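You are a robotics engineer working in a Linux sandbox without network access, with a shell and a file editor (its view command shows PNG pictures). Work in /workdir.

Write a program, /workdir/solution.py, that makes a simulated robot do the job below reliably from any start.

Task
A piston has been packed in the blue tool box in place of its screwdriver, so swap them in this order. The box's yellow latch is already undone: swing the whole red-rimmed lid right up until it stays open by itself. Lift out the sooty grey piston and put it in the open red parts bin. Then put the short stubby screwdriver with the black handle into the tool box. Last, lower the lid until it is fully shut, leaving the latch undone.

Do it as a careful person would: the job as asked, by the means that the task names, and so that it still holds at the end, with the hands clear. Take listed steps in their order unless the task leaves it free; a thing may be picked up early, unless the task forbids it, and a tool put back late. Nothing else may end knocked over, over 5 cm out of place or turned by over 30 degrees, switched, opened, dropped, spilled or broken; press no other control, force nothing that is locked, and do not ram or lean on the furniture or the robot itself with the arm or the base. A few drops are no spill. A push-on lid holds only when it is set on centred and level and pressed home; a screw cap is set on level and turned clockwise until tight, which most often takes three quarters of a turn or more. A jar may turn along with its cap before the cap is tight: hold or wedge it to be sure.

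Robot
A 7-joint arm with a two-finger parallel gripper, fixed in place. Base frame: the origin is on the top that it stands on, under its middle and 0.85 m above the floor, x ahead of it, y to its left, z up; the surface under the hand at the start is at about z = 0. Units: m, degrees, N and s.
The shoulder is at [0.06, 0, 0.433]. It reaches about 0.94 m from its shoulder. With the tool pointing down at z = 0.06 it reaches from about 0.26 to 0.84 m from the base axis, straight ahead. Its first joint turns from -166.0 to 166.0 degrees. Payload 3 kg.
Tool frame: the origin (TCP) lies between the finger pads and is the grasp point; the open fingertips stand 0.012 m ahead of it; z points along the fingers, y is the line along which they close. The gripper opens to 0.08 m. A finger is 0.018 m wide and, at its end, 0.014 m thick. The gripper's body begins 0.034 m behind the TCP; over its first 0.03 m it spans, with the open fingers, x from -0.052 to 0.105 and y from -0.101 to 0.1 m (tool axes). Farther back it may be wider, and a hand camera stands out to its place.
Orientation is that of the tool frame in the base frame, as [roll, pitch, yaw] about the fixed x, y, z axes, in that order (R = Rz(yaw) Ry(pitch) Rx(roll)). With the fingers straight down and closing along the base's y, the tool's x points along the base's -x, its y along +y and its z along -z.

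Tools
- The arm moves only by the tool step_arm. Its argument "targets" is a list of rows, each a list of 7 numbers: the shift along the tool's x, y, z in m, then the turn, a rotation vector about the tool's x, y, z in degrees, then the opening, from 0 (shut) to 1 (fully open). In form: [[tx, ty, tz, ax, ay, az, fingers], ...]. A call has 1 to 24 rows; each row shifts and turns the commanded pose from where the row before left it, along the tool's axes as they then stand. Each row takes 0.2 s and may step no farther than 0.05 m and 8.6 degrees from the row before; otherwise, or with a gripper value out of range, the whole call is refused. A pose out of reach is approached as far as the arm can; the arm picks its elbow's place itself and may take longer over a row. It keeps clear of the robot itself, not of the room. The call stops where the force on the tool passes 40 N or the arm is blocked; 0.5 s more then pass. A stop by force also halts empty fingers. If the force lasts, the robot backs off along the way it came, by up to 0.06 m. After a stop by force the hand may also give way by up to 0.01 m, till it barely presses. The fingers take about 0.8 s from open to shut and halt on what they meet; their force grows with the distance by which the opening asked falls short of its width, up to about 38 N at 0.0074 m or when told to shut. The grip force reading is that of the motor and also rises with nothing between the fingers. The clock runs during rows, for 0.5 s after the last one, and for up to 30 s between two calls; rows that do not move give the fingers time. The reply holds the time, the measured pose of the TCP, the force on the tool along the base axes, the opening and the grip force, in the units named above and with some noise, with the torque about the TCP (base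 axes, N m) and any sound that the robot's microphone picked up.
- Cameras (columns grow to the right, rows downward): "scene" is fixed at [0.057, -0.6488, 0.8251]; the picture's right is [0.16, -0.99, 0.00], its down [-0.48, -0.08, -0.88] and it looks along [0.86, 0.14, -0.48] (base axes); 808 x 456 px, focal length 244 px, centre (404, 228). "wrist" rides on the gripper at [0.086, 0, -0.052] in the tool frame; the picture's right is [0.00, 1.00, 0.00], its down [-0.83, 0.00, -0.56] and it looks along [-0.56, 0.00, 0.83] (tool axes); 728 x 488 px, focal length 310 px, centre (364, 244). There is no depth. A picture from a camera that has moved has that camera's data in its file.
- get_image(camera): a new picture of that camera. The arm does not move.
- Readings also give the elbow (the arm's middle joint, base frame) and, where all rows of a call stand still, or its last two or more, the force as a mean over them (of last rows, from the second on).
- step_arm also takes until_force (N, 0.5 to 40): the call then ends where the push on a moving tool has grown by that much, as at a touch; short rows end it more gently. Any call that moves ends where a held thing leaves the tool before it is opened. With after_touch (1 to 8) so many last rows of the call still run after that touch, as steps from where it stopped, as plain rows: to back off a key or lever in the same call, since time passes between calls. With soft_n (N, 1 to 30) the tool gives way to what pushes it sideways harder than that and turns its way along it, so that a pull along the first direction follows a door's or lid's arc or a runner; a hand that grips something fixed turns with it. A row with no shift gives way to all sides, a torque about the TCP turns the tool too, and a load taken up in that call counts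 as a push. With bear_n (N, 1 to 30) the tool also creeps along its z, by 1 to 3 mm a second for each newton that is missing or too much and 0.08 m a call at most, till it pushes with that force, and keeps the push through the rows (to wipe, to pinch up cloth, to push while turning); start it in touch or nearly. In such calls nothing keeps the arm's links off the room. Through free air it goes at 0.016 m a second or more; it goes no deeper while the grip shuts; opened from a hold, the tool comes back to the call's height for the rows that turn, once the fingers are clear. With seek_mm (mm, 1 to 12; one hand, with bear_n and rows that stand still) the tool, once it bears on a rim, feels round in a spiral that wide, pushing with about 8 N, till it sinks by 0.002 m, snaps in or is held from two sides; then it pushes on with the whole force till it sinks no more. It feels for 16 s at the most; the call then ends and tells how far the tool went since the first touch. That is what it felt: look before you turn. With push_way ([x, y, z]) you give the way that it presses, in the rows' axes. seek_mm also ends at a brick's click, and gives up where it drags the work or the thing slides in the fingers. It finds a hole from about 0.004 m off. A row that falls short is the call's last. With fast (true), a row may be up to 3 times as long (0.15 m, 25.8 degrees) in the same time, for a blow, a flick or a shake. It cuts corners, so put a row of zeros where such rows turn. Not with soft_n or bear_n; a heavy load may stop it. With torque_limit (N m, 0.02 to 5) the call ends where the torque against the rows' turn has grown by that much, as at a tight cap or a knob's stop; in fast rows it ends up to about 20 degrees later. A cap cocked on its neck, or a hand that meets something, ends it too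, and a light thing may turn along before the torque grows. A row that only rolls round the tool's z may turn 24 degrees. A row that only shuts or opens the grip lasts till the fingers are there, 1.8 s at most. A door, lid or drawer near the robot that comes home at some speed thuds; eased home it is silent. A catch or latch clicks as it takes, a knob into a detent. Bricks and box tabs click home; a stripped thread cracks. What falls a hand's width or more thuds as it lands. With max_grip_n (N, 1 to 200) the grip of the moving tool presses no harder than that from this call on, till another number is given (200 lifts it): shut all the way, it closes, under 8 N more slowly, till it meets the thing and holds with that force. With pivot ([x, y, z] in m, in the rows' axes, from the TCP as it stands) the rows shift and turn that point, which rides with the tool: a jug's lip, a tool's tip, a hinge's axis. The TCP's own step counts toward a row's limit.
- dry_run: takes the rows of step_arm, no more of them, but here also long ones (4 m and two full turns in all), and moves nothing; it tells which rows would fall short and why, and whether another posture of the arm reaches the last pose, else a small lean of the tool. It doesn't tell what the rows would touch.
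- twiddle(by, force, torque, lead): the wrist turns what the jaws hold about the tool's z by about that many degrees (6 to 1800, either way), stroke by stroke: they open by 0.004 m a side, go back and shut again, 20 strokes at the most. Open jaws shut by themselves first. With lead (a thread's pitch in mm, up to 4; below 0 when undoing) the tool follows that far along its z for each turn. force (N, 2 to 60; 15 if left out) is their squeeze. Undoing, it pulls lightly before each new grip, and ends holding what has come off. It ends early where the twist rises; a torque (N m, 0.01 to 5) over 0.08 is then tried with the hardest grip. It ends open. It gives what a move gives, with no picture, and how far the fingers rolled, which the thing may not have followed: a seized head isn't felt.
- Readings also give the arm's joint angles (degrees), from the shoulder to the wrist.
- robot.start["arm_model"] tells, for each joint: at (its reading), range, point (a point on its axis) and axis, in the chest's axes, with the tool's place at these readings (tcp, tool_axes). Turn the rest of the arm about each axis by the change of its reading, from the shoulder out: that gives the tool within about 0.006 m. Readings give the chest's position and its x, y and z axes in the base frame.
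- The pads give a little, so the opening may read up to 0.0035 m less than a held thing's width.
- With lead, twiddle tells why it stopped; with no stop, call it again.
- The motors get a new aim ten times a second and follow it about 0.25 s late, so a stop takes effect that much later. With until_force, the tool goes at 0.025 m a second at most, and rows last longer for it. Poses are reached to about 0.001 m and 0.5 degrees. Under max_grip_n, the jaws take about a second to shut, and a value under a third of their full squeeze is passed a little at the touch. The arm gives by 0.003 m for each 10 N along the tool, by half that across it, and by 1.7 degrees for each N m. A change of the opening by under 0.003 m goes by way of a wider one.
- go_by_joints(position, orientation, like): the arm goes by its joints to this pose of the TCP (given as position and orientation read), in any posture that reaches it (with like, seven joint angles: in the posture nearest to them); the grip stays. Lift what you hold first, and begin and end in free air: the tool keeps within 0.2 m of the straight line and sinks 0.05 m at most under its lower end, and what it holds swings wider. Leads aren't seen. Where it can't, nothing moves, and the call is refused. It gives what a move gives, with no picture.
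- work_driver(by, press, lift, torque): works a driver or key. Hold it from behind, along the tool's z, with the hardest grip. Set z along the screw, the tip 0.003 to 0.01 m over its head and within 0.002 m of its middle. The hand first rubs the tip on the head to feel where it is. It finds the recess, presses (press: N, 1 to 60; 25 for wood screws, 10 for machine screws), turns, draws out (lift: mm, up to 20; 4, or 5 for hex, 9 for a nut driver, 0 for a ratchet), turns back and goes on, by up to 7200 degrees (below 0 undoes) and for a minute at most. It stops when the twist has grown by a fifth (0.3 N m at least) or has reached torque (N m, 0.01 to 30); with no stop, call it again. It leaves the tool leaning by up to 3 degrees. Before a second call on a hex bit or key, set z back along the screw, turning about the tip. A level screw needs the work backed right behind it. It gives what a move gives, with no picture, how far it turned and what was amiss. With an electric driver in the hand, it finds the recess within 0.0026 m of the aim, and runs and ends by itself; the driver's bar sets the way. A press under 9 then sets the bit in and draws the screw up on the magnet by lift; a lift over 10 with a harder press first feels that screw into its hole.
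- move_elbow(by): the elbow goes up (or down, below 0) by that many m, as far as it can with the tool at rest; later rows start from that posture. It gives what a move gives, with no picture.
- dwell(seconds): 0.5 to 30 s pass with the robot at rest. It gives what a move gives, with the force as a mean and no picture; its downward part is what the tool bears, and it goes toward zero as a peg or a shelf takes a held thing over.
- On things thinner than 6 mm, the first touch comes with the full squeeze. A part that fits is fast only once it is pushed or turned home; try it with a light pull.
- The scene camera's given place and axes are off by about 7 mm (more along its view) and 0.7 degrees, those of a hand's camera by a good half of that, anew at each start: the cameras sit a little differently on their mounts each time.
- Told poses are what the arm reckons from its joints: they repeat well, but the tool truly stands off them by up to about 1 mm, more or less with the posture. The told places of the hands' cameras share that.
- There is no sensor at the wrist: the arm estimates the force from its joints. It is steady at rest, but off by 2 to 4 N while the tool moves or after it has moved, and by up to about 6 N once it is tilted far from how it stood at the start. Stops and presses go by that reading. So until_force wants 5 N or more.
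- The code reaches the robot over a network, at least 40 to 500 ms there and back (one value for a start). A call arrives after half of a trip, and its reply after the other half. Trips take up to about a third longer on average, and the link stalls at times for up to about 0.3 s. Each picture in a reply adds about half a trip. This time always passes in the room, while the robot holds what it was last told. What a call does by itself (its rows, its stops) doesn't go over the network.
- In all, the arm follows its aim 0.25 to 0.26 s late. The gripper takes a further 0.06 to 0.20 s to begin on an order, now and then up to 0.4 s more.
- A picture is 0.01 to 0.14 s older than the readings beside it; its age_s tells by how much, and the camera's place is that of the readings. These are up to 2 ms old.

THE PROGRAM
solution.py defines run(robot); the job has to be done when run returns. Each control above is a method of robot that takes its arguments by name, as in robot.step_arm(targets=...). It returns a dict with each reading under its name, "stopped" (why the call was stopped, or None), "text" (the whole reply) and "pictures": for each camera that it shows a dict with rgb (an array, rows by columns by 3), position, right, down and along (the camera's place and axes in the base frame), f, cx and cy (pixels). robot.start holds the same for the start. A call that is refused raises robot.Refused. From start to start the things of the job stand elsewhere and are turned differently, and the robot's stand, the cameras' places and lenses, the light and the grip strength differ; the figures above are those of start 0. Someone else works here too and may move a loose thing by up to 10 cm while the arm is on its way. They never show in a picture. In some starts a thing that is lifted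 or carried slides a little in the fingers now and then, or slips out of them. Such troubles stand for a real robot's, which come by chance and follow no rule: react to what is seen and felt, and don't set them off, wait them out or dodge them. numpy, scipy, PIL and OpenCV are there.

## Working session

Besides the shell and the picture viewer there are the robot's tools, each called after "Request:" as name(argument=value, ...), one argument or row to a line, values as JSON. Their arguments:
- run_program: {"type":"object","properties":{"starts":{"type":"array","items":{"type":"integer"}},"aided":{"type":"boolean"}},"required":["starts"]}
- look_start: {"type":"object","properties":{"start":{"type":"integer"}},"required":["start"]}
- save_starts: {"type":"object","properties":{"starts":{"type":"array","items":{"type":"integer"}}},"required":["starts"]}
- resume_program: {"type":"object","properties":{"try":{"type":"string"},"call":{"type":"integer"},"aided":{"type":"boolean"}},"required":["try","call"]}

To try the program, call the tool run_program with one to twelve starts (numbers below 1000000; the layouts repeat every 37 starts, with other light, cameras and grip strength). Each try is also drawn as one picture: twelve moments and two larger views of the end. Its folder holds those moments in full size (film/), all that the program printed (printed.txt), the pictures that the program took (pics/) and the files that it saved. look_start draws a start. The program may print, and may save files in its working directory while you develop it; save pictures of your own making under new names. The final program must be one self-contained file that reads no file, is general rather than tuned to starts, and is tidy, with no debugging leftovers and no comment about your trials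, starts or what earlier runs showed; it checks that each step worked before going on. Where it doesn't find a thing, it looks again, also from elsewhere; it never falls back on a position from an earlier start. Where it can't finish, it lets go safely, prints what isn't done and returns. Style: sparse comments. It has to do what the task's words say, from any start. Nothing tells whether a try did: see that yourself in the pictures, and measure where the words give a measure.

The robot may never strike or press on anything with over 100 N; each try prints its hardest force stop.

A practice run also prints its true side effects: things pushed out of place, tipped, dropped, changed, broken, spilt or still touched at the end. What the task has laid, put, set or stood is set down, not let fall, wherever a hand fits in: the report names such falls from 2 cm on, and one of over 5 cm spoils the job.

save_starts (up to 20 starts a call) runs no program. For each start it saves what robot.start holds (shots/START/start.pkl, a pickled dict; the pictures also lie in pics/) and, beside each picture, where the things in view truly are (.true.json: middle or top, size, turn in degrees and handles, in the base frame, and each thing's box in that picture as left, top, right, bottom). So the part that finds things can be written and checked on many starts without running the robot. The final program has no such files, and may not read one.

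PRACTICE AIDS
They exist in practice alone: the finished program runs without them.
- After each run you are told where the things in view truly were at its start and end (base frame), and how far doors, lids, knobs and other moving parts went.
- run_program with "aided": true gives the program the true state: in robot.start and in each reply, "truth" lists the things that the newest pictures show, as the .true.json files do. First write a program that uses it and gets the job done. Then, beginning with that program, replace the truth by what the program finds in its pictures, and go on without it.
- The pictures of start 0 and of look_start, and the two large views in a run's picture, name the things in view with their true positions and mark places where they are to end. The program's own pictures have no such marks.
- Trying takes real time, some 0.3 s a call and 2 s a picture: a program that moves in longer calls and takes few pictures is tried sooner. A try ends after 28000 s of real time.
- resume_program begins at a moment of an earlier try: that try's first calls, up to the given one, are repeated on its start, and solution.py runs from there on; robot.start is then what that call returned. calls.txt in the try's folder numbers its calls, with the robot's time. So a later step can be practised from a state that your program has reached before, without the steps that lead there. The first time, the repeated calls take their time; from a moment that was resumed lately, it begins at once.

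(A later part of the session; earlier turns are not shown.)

```bash
cd /workdir; cat src/f_job.py
```

```text
# ---------------------------------------------------------------- the job

LATCH_GRIP = pose((-0.021, -0.1, 0.101), hand_axes(90, 48 * X))
BOX_LOOKOUT = pose((0, -0.02, 0.3), hand_axes(90, -16 * X))
TOUR = [(0.32, 0, 0), (0.28, 0.2, 0), (0.1, 0.22, 0), (-0.12, 0.18, 0), (-0.18, -0.05, 0), (0.1, -0.1, 0)]
TOUCH = 8
PISTON_GRIP = 0.009


class Job:
    def __init__(self, robot):
        self.robot, self.arm = robot, Arm(robot)
        self.mount = np.eye(4)
        self.box = self.bin = self.bench = self.clutter = None
        self.lid = 0.0
        self.places, self.last_seen = {}, {}
        self.missing = self.unconfirmed = None
        self.tried = []
        self.held = self.hold = self.held_width = None

    # -- what is known

    def room(self, lid=None):
        parts_bin = pose(9 * X) if self.bin is None else self.bin
        shunned = [T for _, T in self.tried]
        return Room(self.box, self.lid if lid is None else lid, parts_bin, self.clutter, self.places, shunned)

    def load(self):
        return apply(self.hold, self.held.points) if self.held else None

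    def lid_hull(self):
        return apply(lid_frame(self.box, self.lid), corners(*LID_SLAB))

    def home(self, thing):
        return (self.bin, BIN_HOLLOW) if thing is PISTON else (self.box, BOX_HOLLOW)

    def is_home(self, thing, T):
        return inset(*self.home(thing), apply(T, thing.middle)) > 0.005

    # -- moving

    def go(self, poses, **options):
        """Follows the poses and checks the hold; False if the arm stopped early."""
        done = self.arm.follow(poses, **options)
        if self.held and not done:
            self.arm.read(self.robot.dwell(seconds=1.0))
        if self.held and self.arm.width < 0.5 * self.held_width:
            self.last_seen[self.held], self.held = at(self.arm.pose) * [1, 1, 0], None
            raise Setback("a thing slipped out of the fingers")
        return done

    def must_go(self, poses, **options):
        if not self.go(poses, **options):
            raise Setback("the arm was stopped")

    def retrace(self, poses):
        """Goes back through the poses that were passed before a stop."""
        passed = np.argmin([norm(at(miss)) + 0.002 * norm(rotvec(miss[:3, :3])) for miss in inv(self.arm.aim) @ poses])
        self.go(poses[:passed][::-1], step=0.02)

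    def needs_swivel(self, T):
        return self.clutter and self.room().cost(T[None], 0, self.arm.width)[1, 0] > 0

    def travel(self, goal, swivel=0.0):
        way = self.arm.sweep(goal, 0.017 if self.held else 0.025)
        if self.held:
            way = plan_carry(self.room(), way, (self.arm.swivel(), swivel), self.arm.width, self.load())
        elif self.clutter:
            way = plan_way(self.room(), way, (self.arm.swivel(), swivel), self.arm.width)
        # The elbow is swung low down, because rising or sinking past the shoulder's height may reverse it.
        for stop in (shifted(way[0], min(0, max(0.18, self.arm.aim[2, 3]) - way[0, 2, 3]) * Z), way[0]):
            if norm(at(stop) - at(self.arm.aim)) > 0.001:
                self.must_go([stop], step=0.02)
            if len(way) > 3 and not self.needs_swivel(stop):
                self.arm.set_elbow(0.0)
        leg = 6 if self.held else len(way)
        for first in range(1, len(way), leg):
            if first > 1:
                self.arm.set_elbow(0.0)
            if not self.go(way[first:first + leg], step=0.026 if self.held else 0.04):
                self.retrace(way)
                raise Setback("the arm was stopped")
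            LOG('  drift', self.arm.swivel()) if self.held else 0
        if self.needs_swivel(goal):
            self.arm.set_elbow(swivel)
        if norm(at(way[-1]) - at(goal)) > 0.001:
            self.must_go([goal], step=0.02)
        self.arm.set_elbow(swivel)

    def lower(self, goal):
        """Goes down to the goal by feel; returns by how much it stopped short."""
        if self.go([hover(goal, 0)], step=0.01, until_force=TOUCH):
            self.go([goal], step=0.002, until_force=TOUCH)
        LOG('lowered', *(at(self.arm.pose) - at(goal)), *self.arm.force)
        return norm(at(self.arm.pose) - at(goal))

    def come_away(self, low):
        self.must_go([hover(low, 0), hover(low, 0.025)], step=0.007)

    # -- looking

    def look(self):
        reply = self.robot.get_image(camera="wrist")
        view = View(reply["pictures"]["wrist"], self.arm.pose, self.arm.width, self.mount, self.load())
        SAVE(self, view, reply)
        if self.clutter:
            self.clutter.carve(view, self.bench.bare(view))
        return view

    def look_from(self, T):
        if not self.held:
            self.arm.fingers = 1.0
        self.travel(T)
        return self.look()

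    def look_at(self, point, aside=0):
        return self.look_from(plan_lookout(self.room(), self.arm.aim, point, aside))

    def views_round_box(self, near):
        """Finds the box near that place and sets the camera's mount by pictures of the bench around it."""
        for _ in range(2):
            if not 0.3 < norm(near) < 0.7:
                return None
            view = self.look_from(flat(0, 0, heading(near)) @ pose((norm(near), 0, 0.32), hand_axes(0, 22 * Y)))
            box = find_shut_box(view, 0.44)
            if box is None:
                return None
            near, aimed = at(box), near
            if norm(near - aimed) < 0.1:
                break
        ahead = flat(0, 0, heading(near))
        views = [view] + [self.look_from(T) for T in (ahead @ pose((0.68, 0.08, LOOKOUT_HEIGHT), hand_axes(0, 12 * Y)),
                                                      ahead @ pose((0.75, -0.02, LOOKOUT_HEIGHT), hand_axes(90, -12 * X)),
                                                      box @ BOX_LOOKOUT)]
        self.mount = find_mount(views, near)
        for view in views:
            view.remount(self.mount)
        self.box = find_shut_box(views[-1])
        return None if self.box is None else views

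    def survey(self):
        guess = at(find_shut_box(View(self.robot.start["pictures"]["scene"]), -1))
        for near in [guess, 0.88 * guess, *(turn(bearing * Z) @ X / 2 for bearing in (0, -20, -40, 20, -60, 40))]:
            try:
                views = self.views_round_box(near)
            except Setback:
                continue
            if views:
                break
        else:
            raise Failed("the tool box was not found")
        blockers = [self.lid_hull(), apply(self.box, BOX_HULL)]
        self.bench, self.clutter = Bench(views, self.box, blockers), Clutter(at(self.box))
        for view in views:
            self.clutter.carve(view, self.bench.bare(view))
        guess = find_bin(views, at(self.box), blockers)
        self.see_bin(apply(self.box, TOUR[1]) if guess is None else at(guess))
        hints = self.sightings(DRIVER, views, at(self.box), 0.58)
        self.last_seen = {PISTON: at(self.box), DRIVER: at(hints[0][0]) if hints else apply(self.box, TOUR[0])}

    def see_bin(self, near):
        blockers = [self.lid_hull(), apply(self.box, BOX_HULL)]
        for point in [near, *apply(self.box, TOUR)]:
            views = [self.look_at(point)]
            guess = find_bin(views, point, blockers, self.bin)
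            if guess is not None:
                aside = at(guess) + 0.1 * unit(at(self.box) - at(guess)) * (norm(at(guess) - point) < 0.06)
                found = find_bin(views + [self.look_at(aside)], point, blockers, guess)
                if found is not None:
                    self.bin = found
                    return
        raise Failed("the parts bin was not found")

    def see_box(self):
        """Finds the box afresh, and whether its lid is open or shut."""
        for aside in ((0, 0, 0), (0, 0, 0), (0.08, -0.03, 0), (-0.08, -0.03, 0), (0, -0.08, 0), (0, 0, 0)):
            view = self.look_from(self.box @ shifted(BOX_LOOKOUT, aside))
            opened = find_open_box([view], at(self.box))
            found = find_shut_box(view) if opened is None else opened
            if found is not None:
                moved = norm(at(found) - at(self.box))
                self.box, self.lid = found, LID_OPEN * (opened is not None)
                LOG('box', *at(found), heading(found[:3, 0]), self.lid)
                if moved < 0.02:
                    return
        raise Failed("the tool box was not seen with its lid right open or shut")

    def sightings(self, thing, views, near, half):
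        """Where these views may show the thing, with scores, the best first."""
        room, other = self.room(), DRIVER if thing is PISTON else PISTON
        greys = [greyness_in_bin(view, self.bin, self.bench.greyness(view)) for view in views]

        def allowed(points):
            free = (norm(points - SHOULDER) < 1.05) & (apply(inv(self.box), points)[..., 1] < 0.38)
            return free & (other not in self.places or norm(points - at(self.places[other])) > 0.03)

        def find(what, middle, reach, where):
            return find_grey(what, views, greys, middle, reach, room.floor, [self.lid_hull()], where)

        def other_at(T):
            return max([0] + [score for _, score in find(other, at(T), 0.1, lambda points: norm(points - at(T)) < 0.03)])

        def is_other(T, score):
            was = self.places.get(other)
            if was is None or norm(at(T) - at(was)) > 0.25 or room.wall_between(at(T), at(was)):
                return False
            return other_at(T) > max(other_at(was), other.sure_score + max(0, score - thing.sure_score + 0.03))

        found = [(T, score + self.odds(thing, T)) for T, score in find(thing, near, half, allowed)
                 if score > 0.55 and not is_other(T, score)]
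        return sorted(found, key=lambda sighting: -sighting[1])

    def odds(self, thing, T):
        """What the place adds to a score: a poorer match will do where nothing else that is grey can lie."""
        inside = self.room().inset(at(T)) > 0
        was_empty = inside or self.clutter.height(at(T)) == 0
        if (thing is self.missing and was_empty) or (thing is PISTON and self.is_home(thing, T)):
            return 0.2
        if thing is DRIVER or inside:
            return 0.0
        return 0.06 if was_empty else -0.12

    def note(self, thing, T):
        self.places[thing], self.last_seen[thing] = T, at(T)
        self.tried = [(place, hand) for place, hand in self.tried if norm(place - at(T)) < 0.02]

    def locate(self, thing):
        """Looks round for the thing; a slanting glimpse counts only if another view agrees."""
        for aside in ((0, 0, 0), (0.04, -0.04, 0)):
            glimpses = [-Z]
            for point in [self.last_seen[thing], at(self.box), at(self.bin), *apply(self.box, TOUR)]:
                earlier = np.array(glimpses)
                for T, score in self.sightings(thing, [self.look_at(point, aside)], point, 0.3)[:3]:
                    glimpses.append(at(T))
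                    trusted = norm((at(T) - point)[:2]) < 0.05 or norm(at(T) - earlier).min() < 0.006
                    if score < thing.sure_score or not trusted:
                        if norm(at(T) - glimpses[:-1]).min() < 0.03:
                            continue
                        T, score = (self.sightings(thing, [self.look_at(at(T), aside)], at(T), 0.1) + [(T, 0)])[0]
                    if score >= thing.sure_score:
                        return self.note(thing, T)
            self.missing = thing
        raise Failed(f"the {thing.name} was not found")

    # -- the lid

    def set_lid(self, angle):
        for _ in range(5):
            try:
                self.see_box()
                if self.lid == angle:
                    return
                self.swing_lid()
            except Setback:
                self.back_off()
        raise Failed("the lid would not stay where it was put")

    def swing_lid(self):
        angles = np.linspace(LID_OPEN, 0.5, 48) if self.lid else np.linspace(0, LID_OPEN - 2, 25)
        arc = [lid_frame(self.box, angle) @ LATCH_GRIP for angle in angles]
        self.travel(arc[0] @ pose(-0.05 * Z))
        if self.go(arc[:1], step=0.01, until_force=TOUCH):
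            self.arm.grip(0, max_grip_n=12)
            if self.has_latch() and not self.go(arc[1:]) and self.has_latch():
                self.retrace(arc)
            self.arm.grip(FULL_OPENING)
        self.must_go([self.arm.aim @ pose(-0.05 * Z)], step=0.015)

    def has_latch(self):
        return abs(self.arm.width - LATCH_WIDTH) < 0.006

    # -- picking up and setting down

    def choose_grip(self, thing, lid=None, high=False):
        place, room = self.places[thing], self.room(lid)
        if thing is DRIVER:
            handle, shaft = (-0.01, 0, 0.02), (0.041, 0.046, 0.066)
            ways = [(handle, 0.06, 0), (handle, FULL_OPENING, 3), (shaft, 0.024, 4)]
        else:
            span = (0, 0.028 if high else PISTON_GRIP, 0.028) if stands(place) else (-0.012, 0, 0.012)
            ways = [(span, 0.064, 0), (span, FULL_OPENING, 1)]
        plans = []
        for span, opening, extra in ways:
            if not any(plan and plan.price < extra + 1 for plan in plans):
                plan = plan_grip(room, thing, place, span, opening)
                plans.append(plan._replace(price=plan.price + extra))
        return min(plans, key=Plan.rank)

    def approach(self, thing, plan, spot, leeway=1.0):
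        """Brings the open fingers to that spot of the thing, unless a last look shows that it lies otherwise than planned."""
        self.arm.fingers = 1.0
        self.travel(hover(plan.pose), plan.swivel)
        planned = self.places.pop(thing)
        place, score = max(self.sightings(thing, [self.look()], at(planned), 0.1) + [(planned, 0)],
                           key=lambda sighting: sighting[1] + 0.05 * (stands(sighting[0]) == stands(planned)))
        if score < thing.sure_score - 0.11 or norm(at(place) - at(planned)) > 0.015:
            # A thing that was found again where this look missed it is merely hidden from here.
            place, before, self.unconfirmed = planned, self.unconfirmed, at(planned)
            if before is None or norm(before - at(planned)) > 0.006:
                return False
        self.note(thing, place)
        shift, turned = apply(place, spot) - apply(planned, spot), np.degrees(norm(place[:3, 0] - planned[:3, 0]))
        LOG('pick', thing.name, *shift, turned, *at(place), heading(place[:3, 0]))
        if norm(shift) > 0.004 * leeway or stands(place) != stands(planned) or (thing is DRIVER and turned > 9 * leeway):
            return False
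        self.tried.append((at(place), plan.pose))
        self.arm.grip(plan.opening, max_grip_n=200)
        if self.lower(shifted(plan.pose, shift)) > 0.005 * leeway:
            raise Setback("the hand met something on its way down")
        return True

    def pick(self, thing, plan):
        if not self.approach(thing, plan, at(inv(self.places[thing]) @ plan.pose) * X * (thing is DRIVER)):
            return
        place = self.places[thing]
        self.arm.grip(0)
        del self.places[thing]
        hold = settled(inv(self.arm.pose) @ place, thing)
        LOG('gripped', self.arm.width, *at(hold), *hold[:3, 0], *self.arm.force)
        if self.arm.width < (0.001 if on_shaft(norm(at(hold))) else 0.02):
            raise Setback("the fingers closed on nothing")
        self.held, self.hold, self.held_width, self.tried = thing, hold, self.arm.width, []
        self.clutter.heights[norm(self.clutter.grid - apply(place, thing.middle)) < 0.05] = 0
        self.come_away(self.arm.aim)

    def set_down(self, plan):
        """Lowers the held thing and lets go, provided that it would not fall far."""
        floor = self.room().floor(at(plan.pose))
        # A thing that has slid in the fingers touches down early, so a stop alone is no reason to go back.
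        if self.lower(plan.pose) > 0.003 and fall(self.held, self.arm.pose @ self.hold, floor) > 0.036:
            raise Setback("the hand met something on its way down")
        gap = apply(self.arm.pose, self.load())[:, 2].min() - floor
        if gap > 0.003 and not self.arm.reply["stopped"]:
            self.go([shifted(self.arm.aim, -min(gap, 0.009) * Z)], step=0.001, until_force=TOUCH)
            LOG('FEEL', gap, self.arm.pose[2, 3] - plan.pose[2, 3])
        thing, self.held = self.held, None
        self.last_seen[thing] = at(self.arm.pose @ self.hold)
        self.release(plan.opening, floor)

    def release(self, opening, floor):
        """Opens, lets the floor strip off what clings to a pad, and feels whether it came along all the same."""
        for wider in (0, 0.004, 0.008, 0.016):
            low = self.arm.aim
            deeper = shifted(low, -np.clip(fingertips(low[None], opening)[..., 2].min() - floor - 0.005, 0, 0.009) * Z)
            self.arm.grip(opening + wider)
            self.go([deeper], step=0.001, until_force=TOUCH)
            self.come_away(low)
            self.arm.grip(0)
            if self.arm.width < 0.5 * self.held_width:
                return
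            LOG('CLINGS')
            self.lower(deeper)
        raise Failed("a thing clings to the fingers")

    def plan_home(self, thing, hold, width):
        T, hollow = self.home(thing)
        yaw, room = heading(T[:3, 0]), self.room(LID_OPEN if thing is DRIVER else None)
        if thing is PISTON:
            inside = apply(T, [(x, y, 0.05) for x in (-0.035, 0, 0.035) for y in (-0.06, -0.035, -0.01)])
            over = apply(T, [(0, y, 0.095) for y in (-0.07, 0.07)])
            ways = [seeds(room, inside, [yaw]), seeds(room, inside, [yaw + 180]), seeds(room, over, yaw + np.arange(0, 360, 30))]
        else:
            ways = [seeds(room, apply(T, [(0, y, 0.025) for y in (-0.022, -0.01, 0.01)]), [yaw + 85, yaw + 95])]

        def wish(places):
            room_left = inset(T, hollow, apply(places, thing.points[::3])).min(1)
            return ramp(room_left, 0.015, 0) ** 2, excess(room_left, 0.004, 1) / 0.004

        return cheapest((plan_release(room, thing, hold, width + 0.016, starts, wish) for starts in ways), 1.0)

    def put_home(self, plan):
        """Puts the held thing into the bin or box, unless a last look shows that this has moved."""
        self.travel(hover(plan.pose), plan.swivel)
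        view, into_bin, (planned, _) = self.look(), self.held is PISTON, self.home(self.held)
        mask = unblocked(view, [self.lid_hull()] * into_bin)
        found, score = fit_edges([view], [mask], bin_edges if into_bin else open_box_edges, planned, 0.004, 2)
        LOG('put', score, *at(inv(planned) @ found), heading((inv(planned) @ found)[:3, 0]))
        if score < 0.42:
            return self.see_bin(at(self.bin)) if into_bin else self.see_box()
        self.set_down(plan._replace(pose=found @ inv(planned) @ plan.pose))

    def put_aside(self):
        """Lays the screwdriver on bare bench, where it can be gripped as the box needs it."""
        room, lid_open = self.room(), self.room(LID_OPEN)
        bare = self.clutter.depth(self.clutter.heights == 0)
        here = at(self.arm.pose) * [1, 1, 0]

        def wish(places):
            free = lookup(bare, self.clutter.pixels(apply(places, [-0.01 * X, 0.05 * X]))).min(1)
            grips = pose(at(places) * [1, 1, 0] + 0.018 * Z, hand_axes(heading(places[:, :3, 0])))
            price, fault = lid_open.cost(shifted(grips, 0.006 * Z), 0, FULL_OPENING, margin=0.02)
            price += norm(at(places) - here) / 0.1 + 3 * ramp(free, 0.08, 0.03) ** 2
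            price += 3 * ramp(Posture(grips).ease, 3, 0) + 4 * ramp(apply(inv(self.box), at(places))[:, 1], 0.12, 0.3)
            return price, fault + excess(free, 0.03, 1) / 0.01

        spots = self.clutter.grid[::3, ::3][bare[::3, ::3] > 0.03]
        spots = spots[np.argsort(norm(spots - here) + 3 * excess(norm(spots - SHOULDER), 0, 0.85))[:24]]
        starts = [flat(x, y, yaw, 0.017) @ inv(self.hold) for x, y, _ in spots for yaw in range(0, 360, 20)]
        plan = starts and plan_release(room, DRIVER, self.hold, self.arm.width + 0.016, np.array(starts), wish)
        if not plan:
            raise Failed("there is no room to lay the screwdriver down")
        LOG("ASIDE")
        self.travel(hover(plan.pose, 0.025), plan.swivel)
        self.set_down(plan)

    def deliver(self, regrip):
        thing = self.held
        plan = self.plan_home(thing, self.hold, max(self.arm.width, np.ptp(self.load()[:, 1])))
        fits = self.lid and plan and plan.price < 2 and norm(at(self.hold)) < 0.008
        if thing is DRIVER and (regrip or not fits):
            self.put_aside()
        elif plan:
            self.put_home(plan)
        else:
            raise Failed("the parts bin is out of reach")

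    def feel_along(self, shift, step, force):
        """Moves the empty hand by the shift until it meets something, and no farther than there is room."""
        way = shifted(self.arm.aim, np.outer(np.linspace(0, 1, 24), shift))
        fault = self.room().cost(way, self.arm.swivel(), FULL_OPENING)[1]
        self.go(way[np.maximum.accumulate(fault) < fault[0] + 0.7][-1:], step=step, until_force=force)

    def rake(self, thing, limit):
        """Draws an ill-placed thing along with a fingertip; False if that has too high a price."""
        place, room = self.places[thing], self.room()
        for shift in easier_shifts(room.without_things(), thing, place):
            plan = plan_rake(room, thing, place, shift)
            if plan and plan.price < limit:
                break
        else:
            return False
        if self.approach(thing, plan, np.zeros(3), leeway=2.5):
            LOG('RAKE', plan.price, *shift[:2])
            del self.places[thing]
            self.feel_along(0.007 * unit(shift) - 0.02 * Z, 0.002, TOUCH)
            self.feel_along(0.001 * unit(shift) - 0.002 * Z, 0.001, TOUCH)
            self.feel_along(shift + 0.012 * unit(shift), 0.004, 2 * TOUCH)
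            self.must_go([shifted(self.arm.aim, 0.04 * Z - 0.003 * unit(shift))], step=0.005)
        return True

    def fetch(self, thing):
        if len(self.tried) > 8:
            raise Failed(f"the {thing.name} cannot be gripped where it lies")
        high = False
        if thing is PISTON:
            plan = self.plan_home(thing, pose(PISTON_GRIP * Z, turn(90 * Y)), thing.width)
            high = not plan or plan.price > 3
        lid = LID_OPEN if thing is DRIVER else self.lid
        plan = self.choose_grip(thing, lid, high)
        if (not plan or plan.price > 10) and self.rake(thing, 2 * (plan.price - 8) if plan else 32):
            return
        if not plan and lid and inset(self.box, BOX_HOLLOW, at(self.places[thing])) < 0:
            with_lid_shut = self.choose_grip(thing, 0, high)
            if with_lid_shut or plan.fault > min(1, with_lid_shut.fault + 0.5):
                plan, lid = with_lid_shut, 0
        if lid != self.lid:
            self.set_lid(lid)
        # As a last resort the hand may graze something, since it goes down by feel.
        if plan.fault <= 1:
            self.pick(thing, plan)
        else:
            self.tried.append((at(self.places.pop(thing)), plan.pose))

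    def persist(self, thing, step):
        """Repeats the step, which returns True once nothing is left to do, through slips and stops."""
        upset = False
        for _ in range(60):
            try:
                if upset:
                    self.take_stock()
                if self.held:
                    self.deliver(regrip=upset)
                elif thing not in self.places:
                    self.locate(thing)
                elif step():
                    return
                upset = False
            except Setback as setback:
                LOG('SETBACK', str(setback))
                upset = True
                self.places.pop(thing, None)
                self.back_off()
        raise Failed(f"the {thing.name} could not be brought to its place")

    def back_off(self):
        if not self.held:
            self.arm.grip(self.arm.width + 0.004)
        if self.arm.aim[2, 3] < LOOKOUT_HEIGHT - 0.02:
            self.arm.follow([hover(self.arm.aim, rise) for rise in (0, max(0, 0.15 - self.arm.aim[2, 3]))], step=0.01)
        if self.arm.joints[5] < -20:
            self.arm.right_wrist(self.box @ shifted(BOX_LOOKOUT, -0.23 * Y))

    def take_stock(self):
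        """Finds the box and the bin again after the arm may have pushed them."""
        if inset(self.bin, BIN_HOLLOW, at(self.arm.pose)) > -0.12:
            self.see_bin(at(self.bin))
        if self.held:
            self.see_box()
        else:
            self.set_lid(self.lid)

    # -- the steps

    def make_room(self):
        """Moves the screwdriver first if the open lid would keep the hand from it."""
        def step():
            plan = self.choose_grip(DRIVER, LID_OPEN)
            if plan and plan.price < 4:
                return True
            now = self.choose_grip(DRIVER)
            if not now or (plan and plan.price < now.price + 3):
                return True
            self.pick(DRIVER, now)

        self.persist(DRIVER, step)

    def open_box(self):
        self.survey()
        self.make_room()
        self.set_lid(LID_OPEN)

    def bring(self, thing):
        def step():
            if self.is_home(thing, self.places[thing]):
                return True
            self.fetch(thing)

        self.persist(thing, step)

    def let_go(self):
        if self.held:
            self.arm.move(shifted(self.arm.aim, -self.arm.aim[2, 3] * Z), step=0.005, until_force=TOUCH)
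        self.arm.grip(self.arm.width + 0.016)
        self.arm.move(shifted(self.arm.aim, max(0, LOOKOUT_HEIGHT - self.arm.aim[2, 3]) * Z), step=0.015)


def run(robot):
    job = Job(robot)
    steps = [("open the lid", job.open_box),
             ("put the piston into the parts bin", lambda: job.bring(PISTON)),
             ("put the screwdriver into the tool box", lambda: job.bring(DRIVER)),
             ("shut the lid", lambda: job.set_lid(0))]
    for number, (_, step) in enumerate(steps):
        try:
            step()
        except (Failed, Setback, robot.Refused) as trouble:
            job.let_go()
            print(f"Stopped because {trouble}. Not done: " + "; ".join(name for name, _ in steps[number:]) + ".")
            return
```

```bash
cd /workdir; cat src/a_geom.py src/a2_shapes.py src/b_arm.py
```

```text
"""Swap the piston in the tool box for the stubby screwdriver."""
import collections
import copy
import functools
import itertools

import cv2
import numpy as np
from scipy.optimize import least_squares
from scipy.spatial.transform import Rotation
from scipy.special import softmax

X, Y, Z = np.eye(3)
DOWN = np.diag([-1.0, 1.0, -1.0])
FULL_OPENING = 0.08


class Failed(Exception):
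    """The job cannot be finished."""


class Setback(Exception):
    """A move did not go as planned; look and try again."""


# ---------------------------------------------------------------- geometry

def norm(v):
    return np.linalg.norm(v, axis=-1)


def unit(v):
    v = np.asarray(v, float)
    return v / np.maximum(norm(v), 1e-9)[..., None]


def dot(a, b):
    return (a * b).sum(-1)


def wrap(degrees):
    return (degrees + 180) % 360 - 180


def heading(v):
    return np.degrees(np.arctan2(v[..., 1], v[..., 0]))


def angle_about(axis, a, b):
    return np.degrees(np.arctan2(dot(np.cross(a, b), axis), dot(a, b)))


def turn(rotvec):
    return Rotation.from_rotvec(np.radians(rotvec)).as_matrix()


def rotvec(matrix):
    return np.degrees(Rotation.from_matrix(matrix).as_rotvec())


def pose(place=(0, 0, 0), axes=np.eye(3)):
    place, axes = np.asarray(place, float), np.asarray(axes, float)
    T = np.zeros(np.broadcast_shapes(place.shape[:-1], axes.shape[:-2]) + (4, 4))
    T[..., :3, :3], T[..., :3, 3], T[..., 3, 3] = axes, place, 1
    return T


def flat(x, y, yaw, z=0.0):
    c, s = np.cos(np.radians(yaw)), np.sin(np.radians(yaw))
    return np.array([[c, -s, 0, x], [s, c, 0, y], [0, 0, 1, z], [0, 0, 0, 1.0]])


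def at(T):
    return T[..., :3, 3]


def shifted(T, by):
    return pose(at(T) + by, T[..., :3, :3])


def apply(T, points):
    return np.asarray(points) @ np.swapaxes(T[..., :3, :3], -1, -2) + (at(T) if T.ndim == 2 else at(T)[:, None])


def inv(T):
    return np.linalg.inv(T)


def hand_axes(yaw, lean=(0, 0, 0)):
    """Fingers down, spun by yaw, then leant by a level rotation vector."""
    return turn(lean) @ turn(np.multiply.outer(yaw, Z)) @ DOWN


def yaw_and_lean(T):
    along = T[:3, 2]
    lean = unit(np.cross(-Z, along)) * np.degrees(np.arccos(np.clip(-along[2], -1, 1)))
    return heading(-turn(-lean) @ T[:3, 0]), lean


# ---------------------------------------------------------------- the arm

SHOULDER = np.array([0.06, 0.0, 0.433])
UPPER_ARM, FOREARM, ELBOW_OFFSET, WRIST_OFFSET, HAND_LENGTH = 0.316, 0.384, 0.0825, 0.088, 0.207
JOINT_LOW = np.array([-164, -99, -164, 6, -164, 4, -209])
JOINT_HIGH = np.array([164, 99, 164, 174, 164, 179, 119])


class Posture:
    """Elbow-up inverse kinematics for a stack of tool poses."""

    def __init__(self, T, swivel=0.0):
        T = T.reshape(-1, 4, 4)
        upper, lower = np.hypot(UPPER_ARM, ELBOW_OFFSET), np.hypot(FOREARM, ELBOW_OFFSET)
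        swivel = np.radians(np.broadcast_to(swivel, len(T)))[:, None]
        tool = T[:, :3, 2]
        flange = at(T) - HAND_LENGTH * tool
        forearm = unit(flange - SHOULDER)
        for _ in range(8):
            out = unit(forearm - tool * dot(forearm, tool)[:, None])
            wrist = flange - WRIST_OFFSET * out
            span = norm(wrist - SHOULDER)[:, None]
            line = (wrist - SHOULDER) / span
            level = unit(np.cross(Z, line))
            elbow_axis = level * np.cos(swivel) + np.cross(line, level) * np.sin(swivel)
            up = np.cross(line, elbow_axis)
            bend = np.arccos(np.clip((lower**2 + span**2 - upper**2) / (2 * lower * span), -1, 1))
            bend += np.arctan2(ELBOW_OFFSET, FOREARM)
            forearm = line * np.cos(bend) - up * np.sin(bend)
        rise = np.arccos(np.clip((upper**2 + span**2 - lower**2) / (2 * upper * span), -1, 1))
        rise += np.arctan2(ELBOW_OFFSET, UPPER_ARM)
        upper_arm = line * np.cos(rise) + up * np.sin(rise)
        shoulder_axis = unit(np.cross(Z, upper_arm))
        shoulder_axis *= np.where(dot(shoulder_axis, level) < 0, -1, 1)[:, None]
        self.wrist, self.forearm, self.wrist_axis = wrist, forearm, np.cross(out, tool)
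        self.joints = np.stack([
            angle_about(Z, Y, shoulder_axis), angle_about(shoulder_axis, Z, upper_arm),
            angle_about(upper_arm, shoulder_axis, elbow_axis), angle_about(elbow_axis, upper_arm, forearm) % 360,
            angle_about(forearm, elbow_axis, self.wrist_axis), angle_about(self.wrist_axis, forearm, tool),
            wrap(angle_about(tool, self.wrist_axis, T[:, :3, 1]) + 45) - 45], 1)
        slack = upper + lower - span[:, 0]
        joint_room = np.minimum(self.joints - JOINT_LOW, JOINT_HIGH - self.joints).min(1)
        # Below zero the pose is out of reach; from one on it is comfortable.
        self.ease = np.minimum((slack - 0.004) / 0.004, (joint_room - 4) / 6)


# ---------------------------------------------------------------- shapes of the things, in m

def corners(low, high):
    return np.array(list(itertools.product(*zip(low, high))), float)


def revolve(*profile):
    """Points on rings, given as (x, radius), round the x axis."""
    angles = np.linspace(0, 2 * np.pi, 20, endpoint=False)
    return np.array([(x, r * np.cos(a), r * np.sin(a)) for x, r in profile for a in angles])


HAND_CAMERA = np.array([0.086, 0, -0.052])
FINGER_PARTS = [((-0.01, -0.001, -0.009), (0.01, 0.015, 0.012)), ((-0.011, 0.008, -0.018), (0.011, 0.022, -0.008)),
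                ((-0.012, 0.012, -0.037), (0.012, 0.027, -0.017))]

# The box's y points from the latch to the hinge, the bin's from its low front to its back.
FLOOR, BOX_RIM, LID_OPEN, LATCH_WIDTH = 0.004, 0.088, 100.0, 0.05
HINGE = pose((0, 0.073, 0.089))
BOX_HULL = np.vstack([corners((-0.1205, -0.063, 0.07), (0.1205, 0.071, BOX_RIM)),
                      corners((-0.11, -0.052, 0), (0.11, 0.06, 0.07))])
LID_SLAB = (-0.122, -0.068, 0.089), (0.122, 0.073, 0.125)
BIN_SIZE, BIN_FRONT = (0.075, 0.1175, 0.125), 0.065
BOX_HOLLOW, BIN_HOLLOW = ((-0.115, -0.058), (0.115, 0.065)), ((-0.071, -0.113), (0.071, 0.113))


def lid_frame(box, angle):
    return box @ HINGE @ pose(axes=turn(-angle * X)) @ inv(HINGE)


class Thing:
    """A grey thing that is round about its x axis; its origin is where it is gripped."""

    def __init__(self, name, sure_score, profiles, rests):
        self.name, self.sure_score, self.rests = name, sure_score, rests
        self.parts = [revolve(*profile) for profile in profiles]
        self.points = np.vstack(self.parts)
        self.middle = (self.points.min(0) + self.points.max(0)) / 2
        self.radius, self.width = norm(self.points).max(), np.ptp(self.points[:, 1])

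    def edges(self, view, T):
        return [edge for part in self.parts for edge in silhouette(view, T, part)]

    def covers(self, rest, x, y, margin):
        if stands(rest):
            return np.hypot(x, y) < self.points[:, 1].max() + margin
        spans = [(part.min(0) - margin, part.max(0) + margin) for part in self.parts]
        return np.any([within(x, y, low[0], high[0], low[1], high[1]) for low, high in spans], 0)


def stands(T):
    return abs(T[2, 0]) > 0.7


PISTON = Thing("piston", 0.8, [[(-0.0235, 0.02), (0, 0.02), (0.0235, 0.02)]],
               [(pose(0.0235 * Z, turn(-90 * Y)), [0]), (pose(0.02 * Z), np.arange(0, 180, 15))])
DRIVER = Thing("screwdriver", 0.71,
               [[(-0.0215, 0.008), (-0.018, 0.0135), (-0.012, 0.0165), (0.004, 0.0165), (0.024, 0.014), (0.029, 0.012)],
                [(x, 0.003) for x in np.linspace(0.029, 0.068, 6)] + [(0.073, 0.001)]],
               [(pose(0.0165 * Z), np.arange(0, 360, 10))])


class Arm:
    """Turns absolute tool poses into the robot's relative rows."""

    def __init__(self, robot):
        self.robot = robot
        self.read(robot.start)
        self.aim = self.pose
        self.fingers = 0.0 if robot.start["grip_force"] > 3 else min(1.0, self.width / FULL_OPENING)

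    def read(self, reply):
        self.reply = reply
        self.pose = pose(reply["position"], Rotation.from_euler("xyz", reply["orientation"], degrees=True).as_matrix())
        self.width = reply["grip_width"]
        self.force = np.array(reply["wrist_force"])
        self.joints = np.array(reply["joint angles"])

    def follow(self, poses, step=0.04, spin=8.0, **options):
        """Go through the poses; False if the arm stopped or fell short."""
        rows, ends, last = [], [], self.aim
        for goal in poses:
            shift, twist = at(goal) - at(last), rotvec(last[:3, :3].T @ goal[:3, :3])
            count = int(max(1, np.ceil(norm(shift) / step), np.ceil(norm(twist) / spin)))
            for _ in range(count):
                rows.append([*(shift / count @ last[:3, :3]).tolist(), *(twist / count).tolist(), float(self.fingers)])
                last = pose(at(last) + shift / count, last[:3, :3] @ turn(twist / count))
                ends.append(last)
        for first in range(0, len(rows), 24):
            self.read(self.robot.step_arm(targets=rows[first:first + 24], **options))
            self.aim = ends[first:first + 24][-1]
            miss = inv(self.aim) @ self.pose
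            if (self.reply["stopped"] or "out of reach" in self.reply["text"]
                    or norm(at(miss)) > 0.012 or norm(rotvec(miss[:3, :3])) > 5):
                LOG('STOP', self.reply["text"], *at(miss))
                self.aim = self.pose
                return False
        return True

    def move(self, goal, **options):
        return self.follow([goal], **options)

    def grip(self, opening, **options):
        self.fingers = float(np.clip(opening / FULL_OPENING, 0, 1))
        self.follow([self.aim, self.aim], **options)

    def sweep(self, goal, step):
        """Poses on a straight way to the goal, spinning the way that the last joint allows."""
        (yaw0, lean0), (yaw1, lean1) = yaw_and_lean(self.aim), yaw_and_lean(goal)
        bearing0, bearing1 = heading(at(self.aim) - SHOULDER), heading(at(goal) - SHOULDER)
        near0, near1 = bearing0 - self.joints[6], bearing1 - Posture(goal).joints[0, 6]
        yaw0, yaw1 = near0 + wrap(yaw0 - near0), near1 + wrap(yaw1 - near1)
        shift = at(goal) - at(self.aim)
        t = np.linspace(0, 1, int(max(norm(shift) / step, (abs(yaw1 - yaw0) + norm(lean1 - lean0)) / 7.9)) + 2)
        return pose(at(self.aim) + np.outer(t, shift),
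                    hand_axes(yaw0 + t * (yaw1 - yaw0), lean0 + np.outer(t, lean1 - lean0)))

    def swivel(self):
        """How far the elbow is swung about the line from the shoulder to the wrist."""
        wrist = apply(self.pose, WRIST_OFFSET * turn(-self.joints[6] * Z) @ X - HAND_LENGTH * Z)
        line = unit(wrist - SHOULDER)
        return angle_about(line, np.cross(Z, line), np.cross(self.reply["elbow"] - SHOULDER, line))

    def set_elbow(self, swivel=0.0):
        """Swings the elbow in short steps, so that the tool stays where it is."""
        if abs(swivel - self.swivel()) < 4:
            return
        aim = self.aim
        # With the hand in line with the forearm the wrist might turn over, so it is tilted meanwhile.
        for tilt in (0, 10, 20):
            tilted = pose(at(aim), turn(tilt * unit(np.cross(Z, at(aim) - SHOULDER))) @ aim[:3, :3])
            path = Posture(np.repeat([tilted], 200, 0), np.linspace(self.swivel(), swivel, 200)).joints
            if path[:, 5].min() > 12:
                break
        if tilt and not self.move(tilted):
            raise Setback("the arm was stopped")
        LOG('TILT', tilt) if tilt else 0
        run = np.cumsum(np.abs(np.diff(path, axis=0, prepend=[self.joints])).max(1))
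        for joints in path[np.searchsorted(run, np.linspace(0, run[-1], int(run[-1] / 28) + 2)[1:])]:
            if np.abs(joints - self.joints).max() > 100 or not self.go_by_joints(tilted, joints):
                LOG('ELBOWFLIP')
                break
            LOG('elbow', swivel, self.swivel())
        if tilt and not self.move(aim):
            raise Setback("the arm was stopped")
        LOG('TILTBACK', self.swivel()) if tilt else 0

    def right_wrist(self, free):
        """Swings the whole arm up and out to a free pose, where a wrist that has turned over is turned back."""
        def swung(T, by):
            return pose(SHOULDER, turn(by)) @ shifted(T, -SHOULDER)

        out = (at(self.aim) - SHOULDER) * [1, 1, 0]
        up = swung(self.aim, slant((at(free) - at(self.aim))[2] / norm(out)) * unit(np.cross(out, Z)))
        if self.follow([up, swung(up, (heading(at(free) - SHOULDER) - heading(out)) * Z)]):
            self.go_by_joints(free, Posture(free).joints[0])

    def go_by_joints(self, goal, like):
        """False if the robot refuses."""
        angles = Rotation.from_matrix(goal[:3, :3]).as_euler("xyz", degrees=True)
        try:
            self.read(self.robot.go_by_joints(position=at(goal).tolist(), orientation=angles.tolist(), like=like.tolist()))
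        except self.robot.Refused:
            return False
        self.aim = self.pose if self.reply["stopped"] else goal
        if self.reply["stopped"]:
            raise Setback("the arm was stopped")
        return True
```

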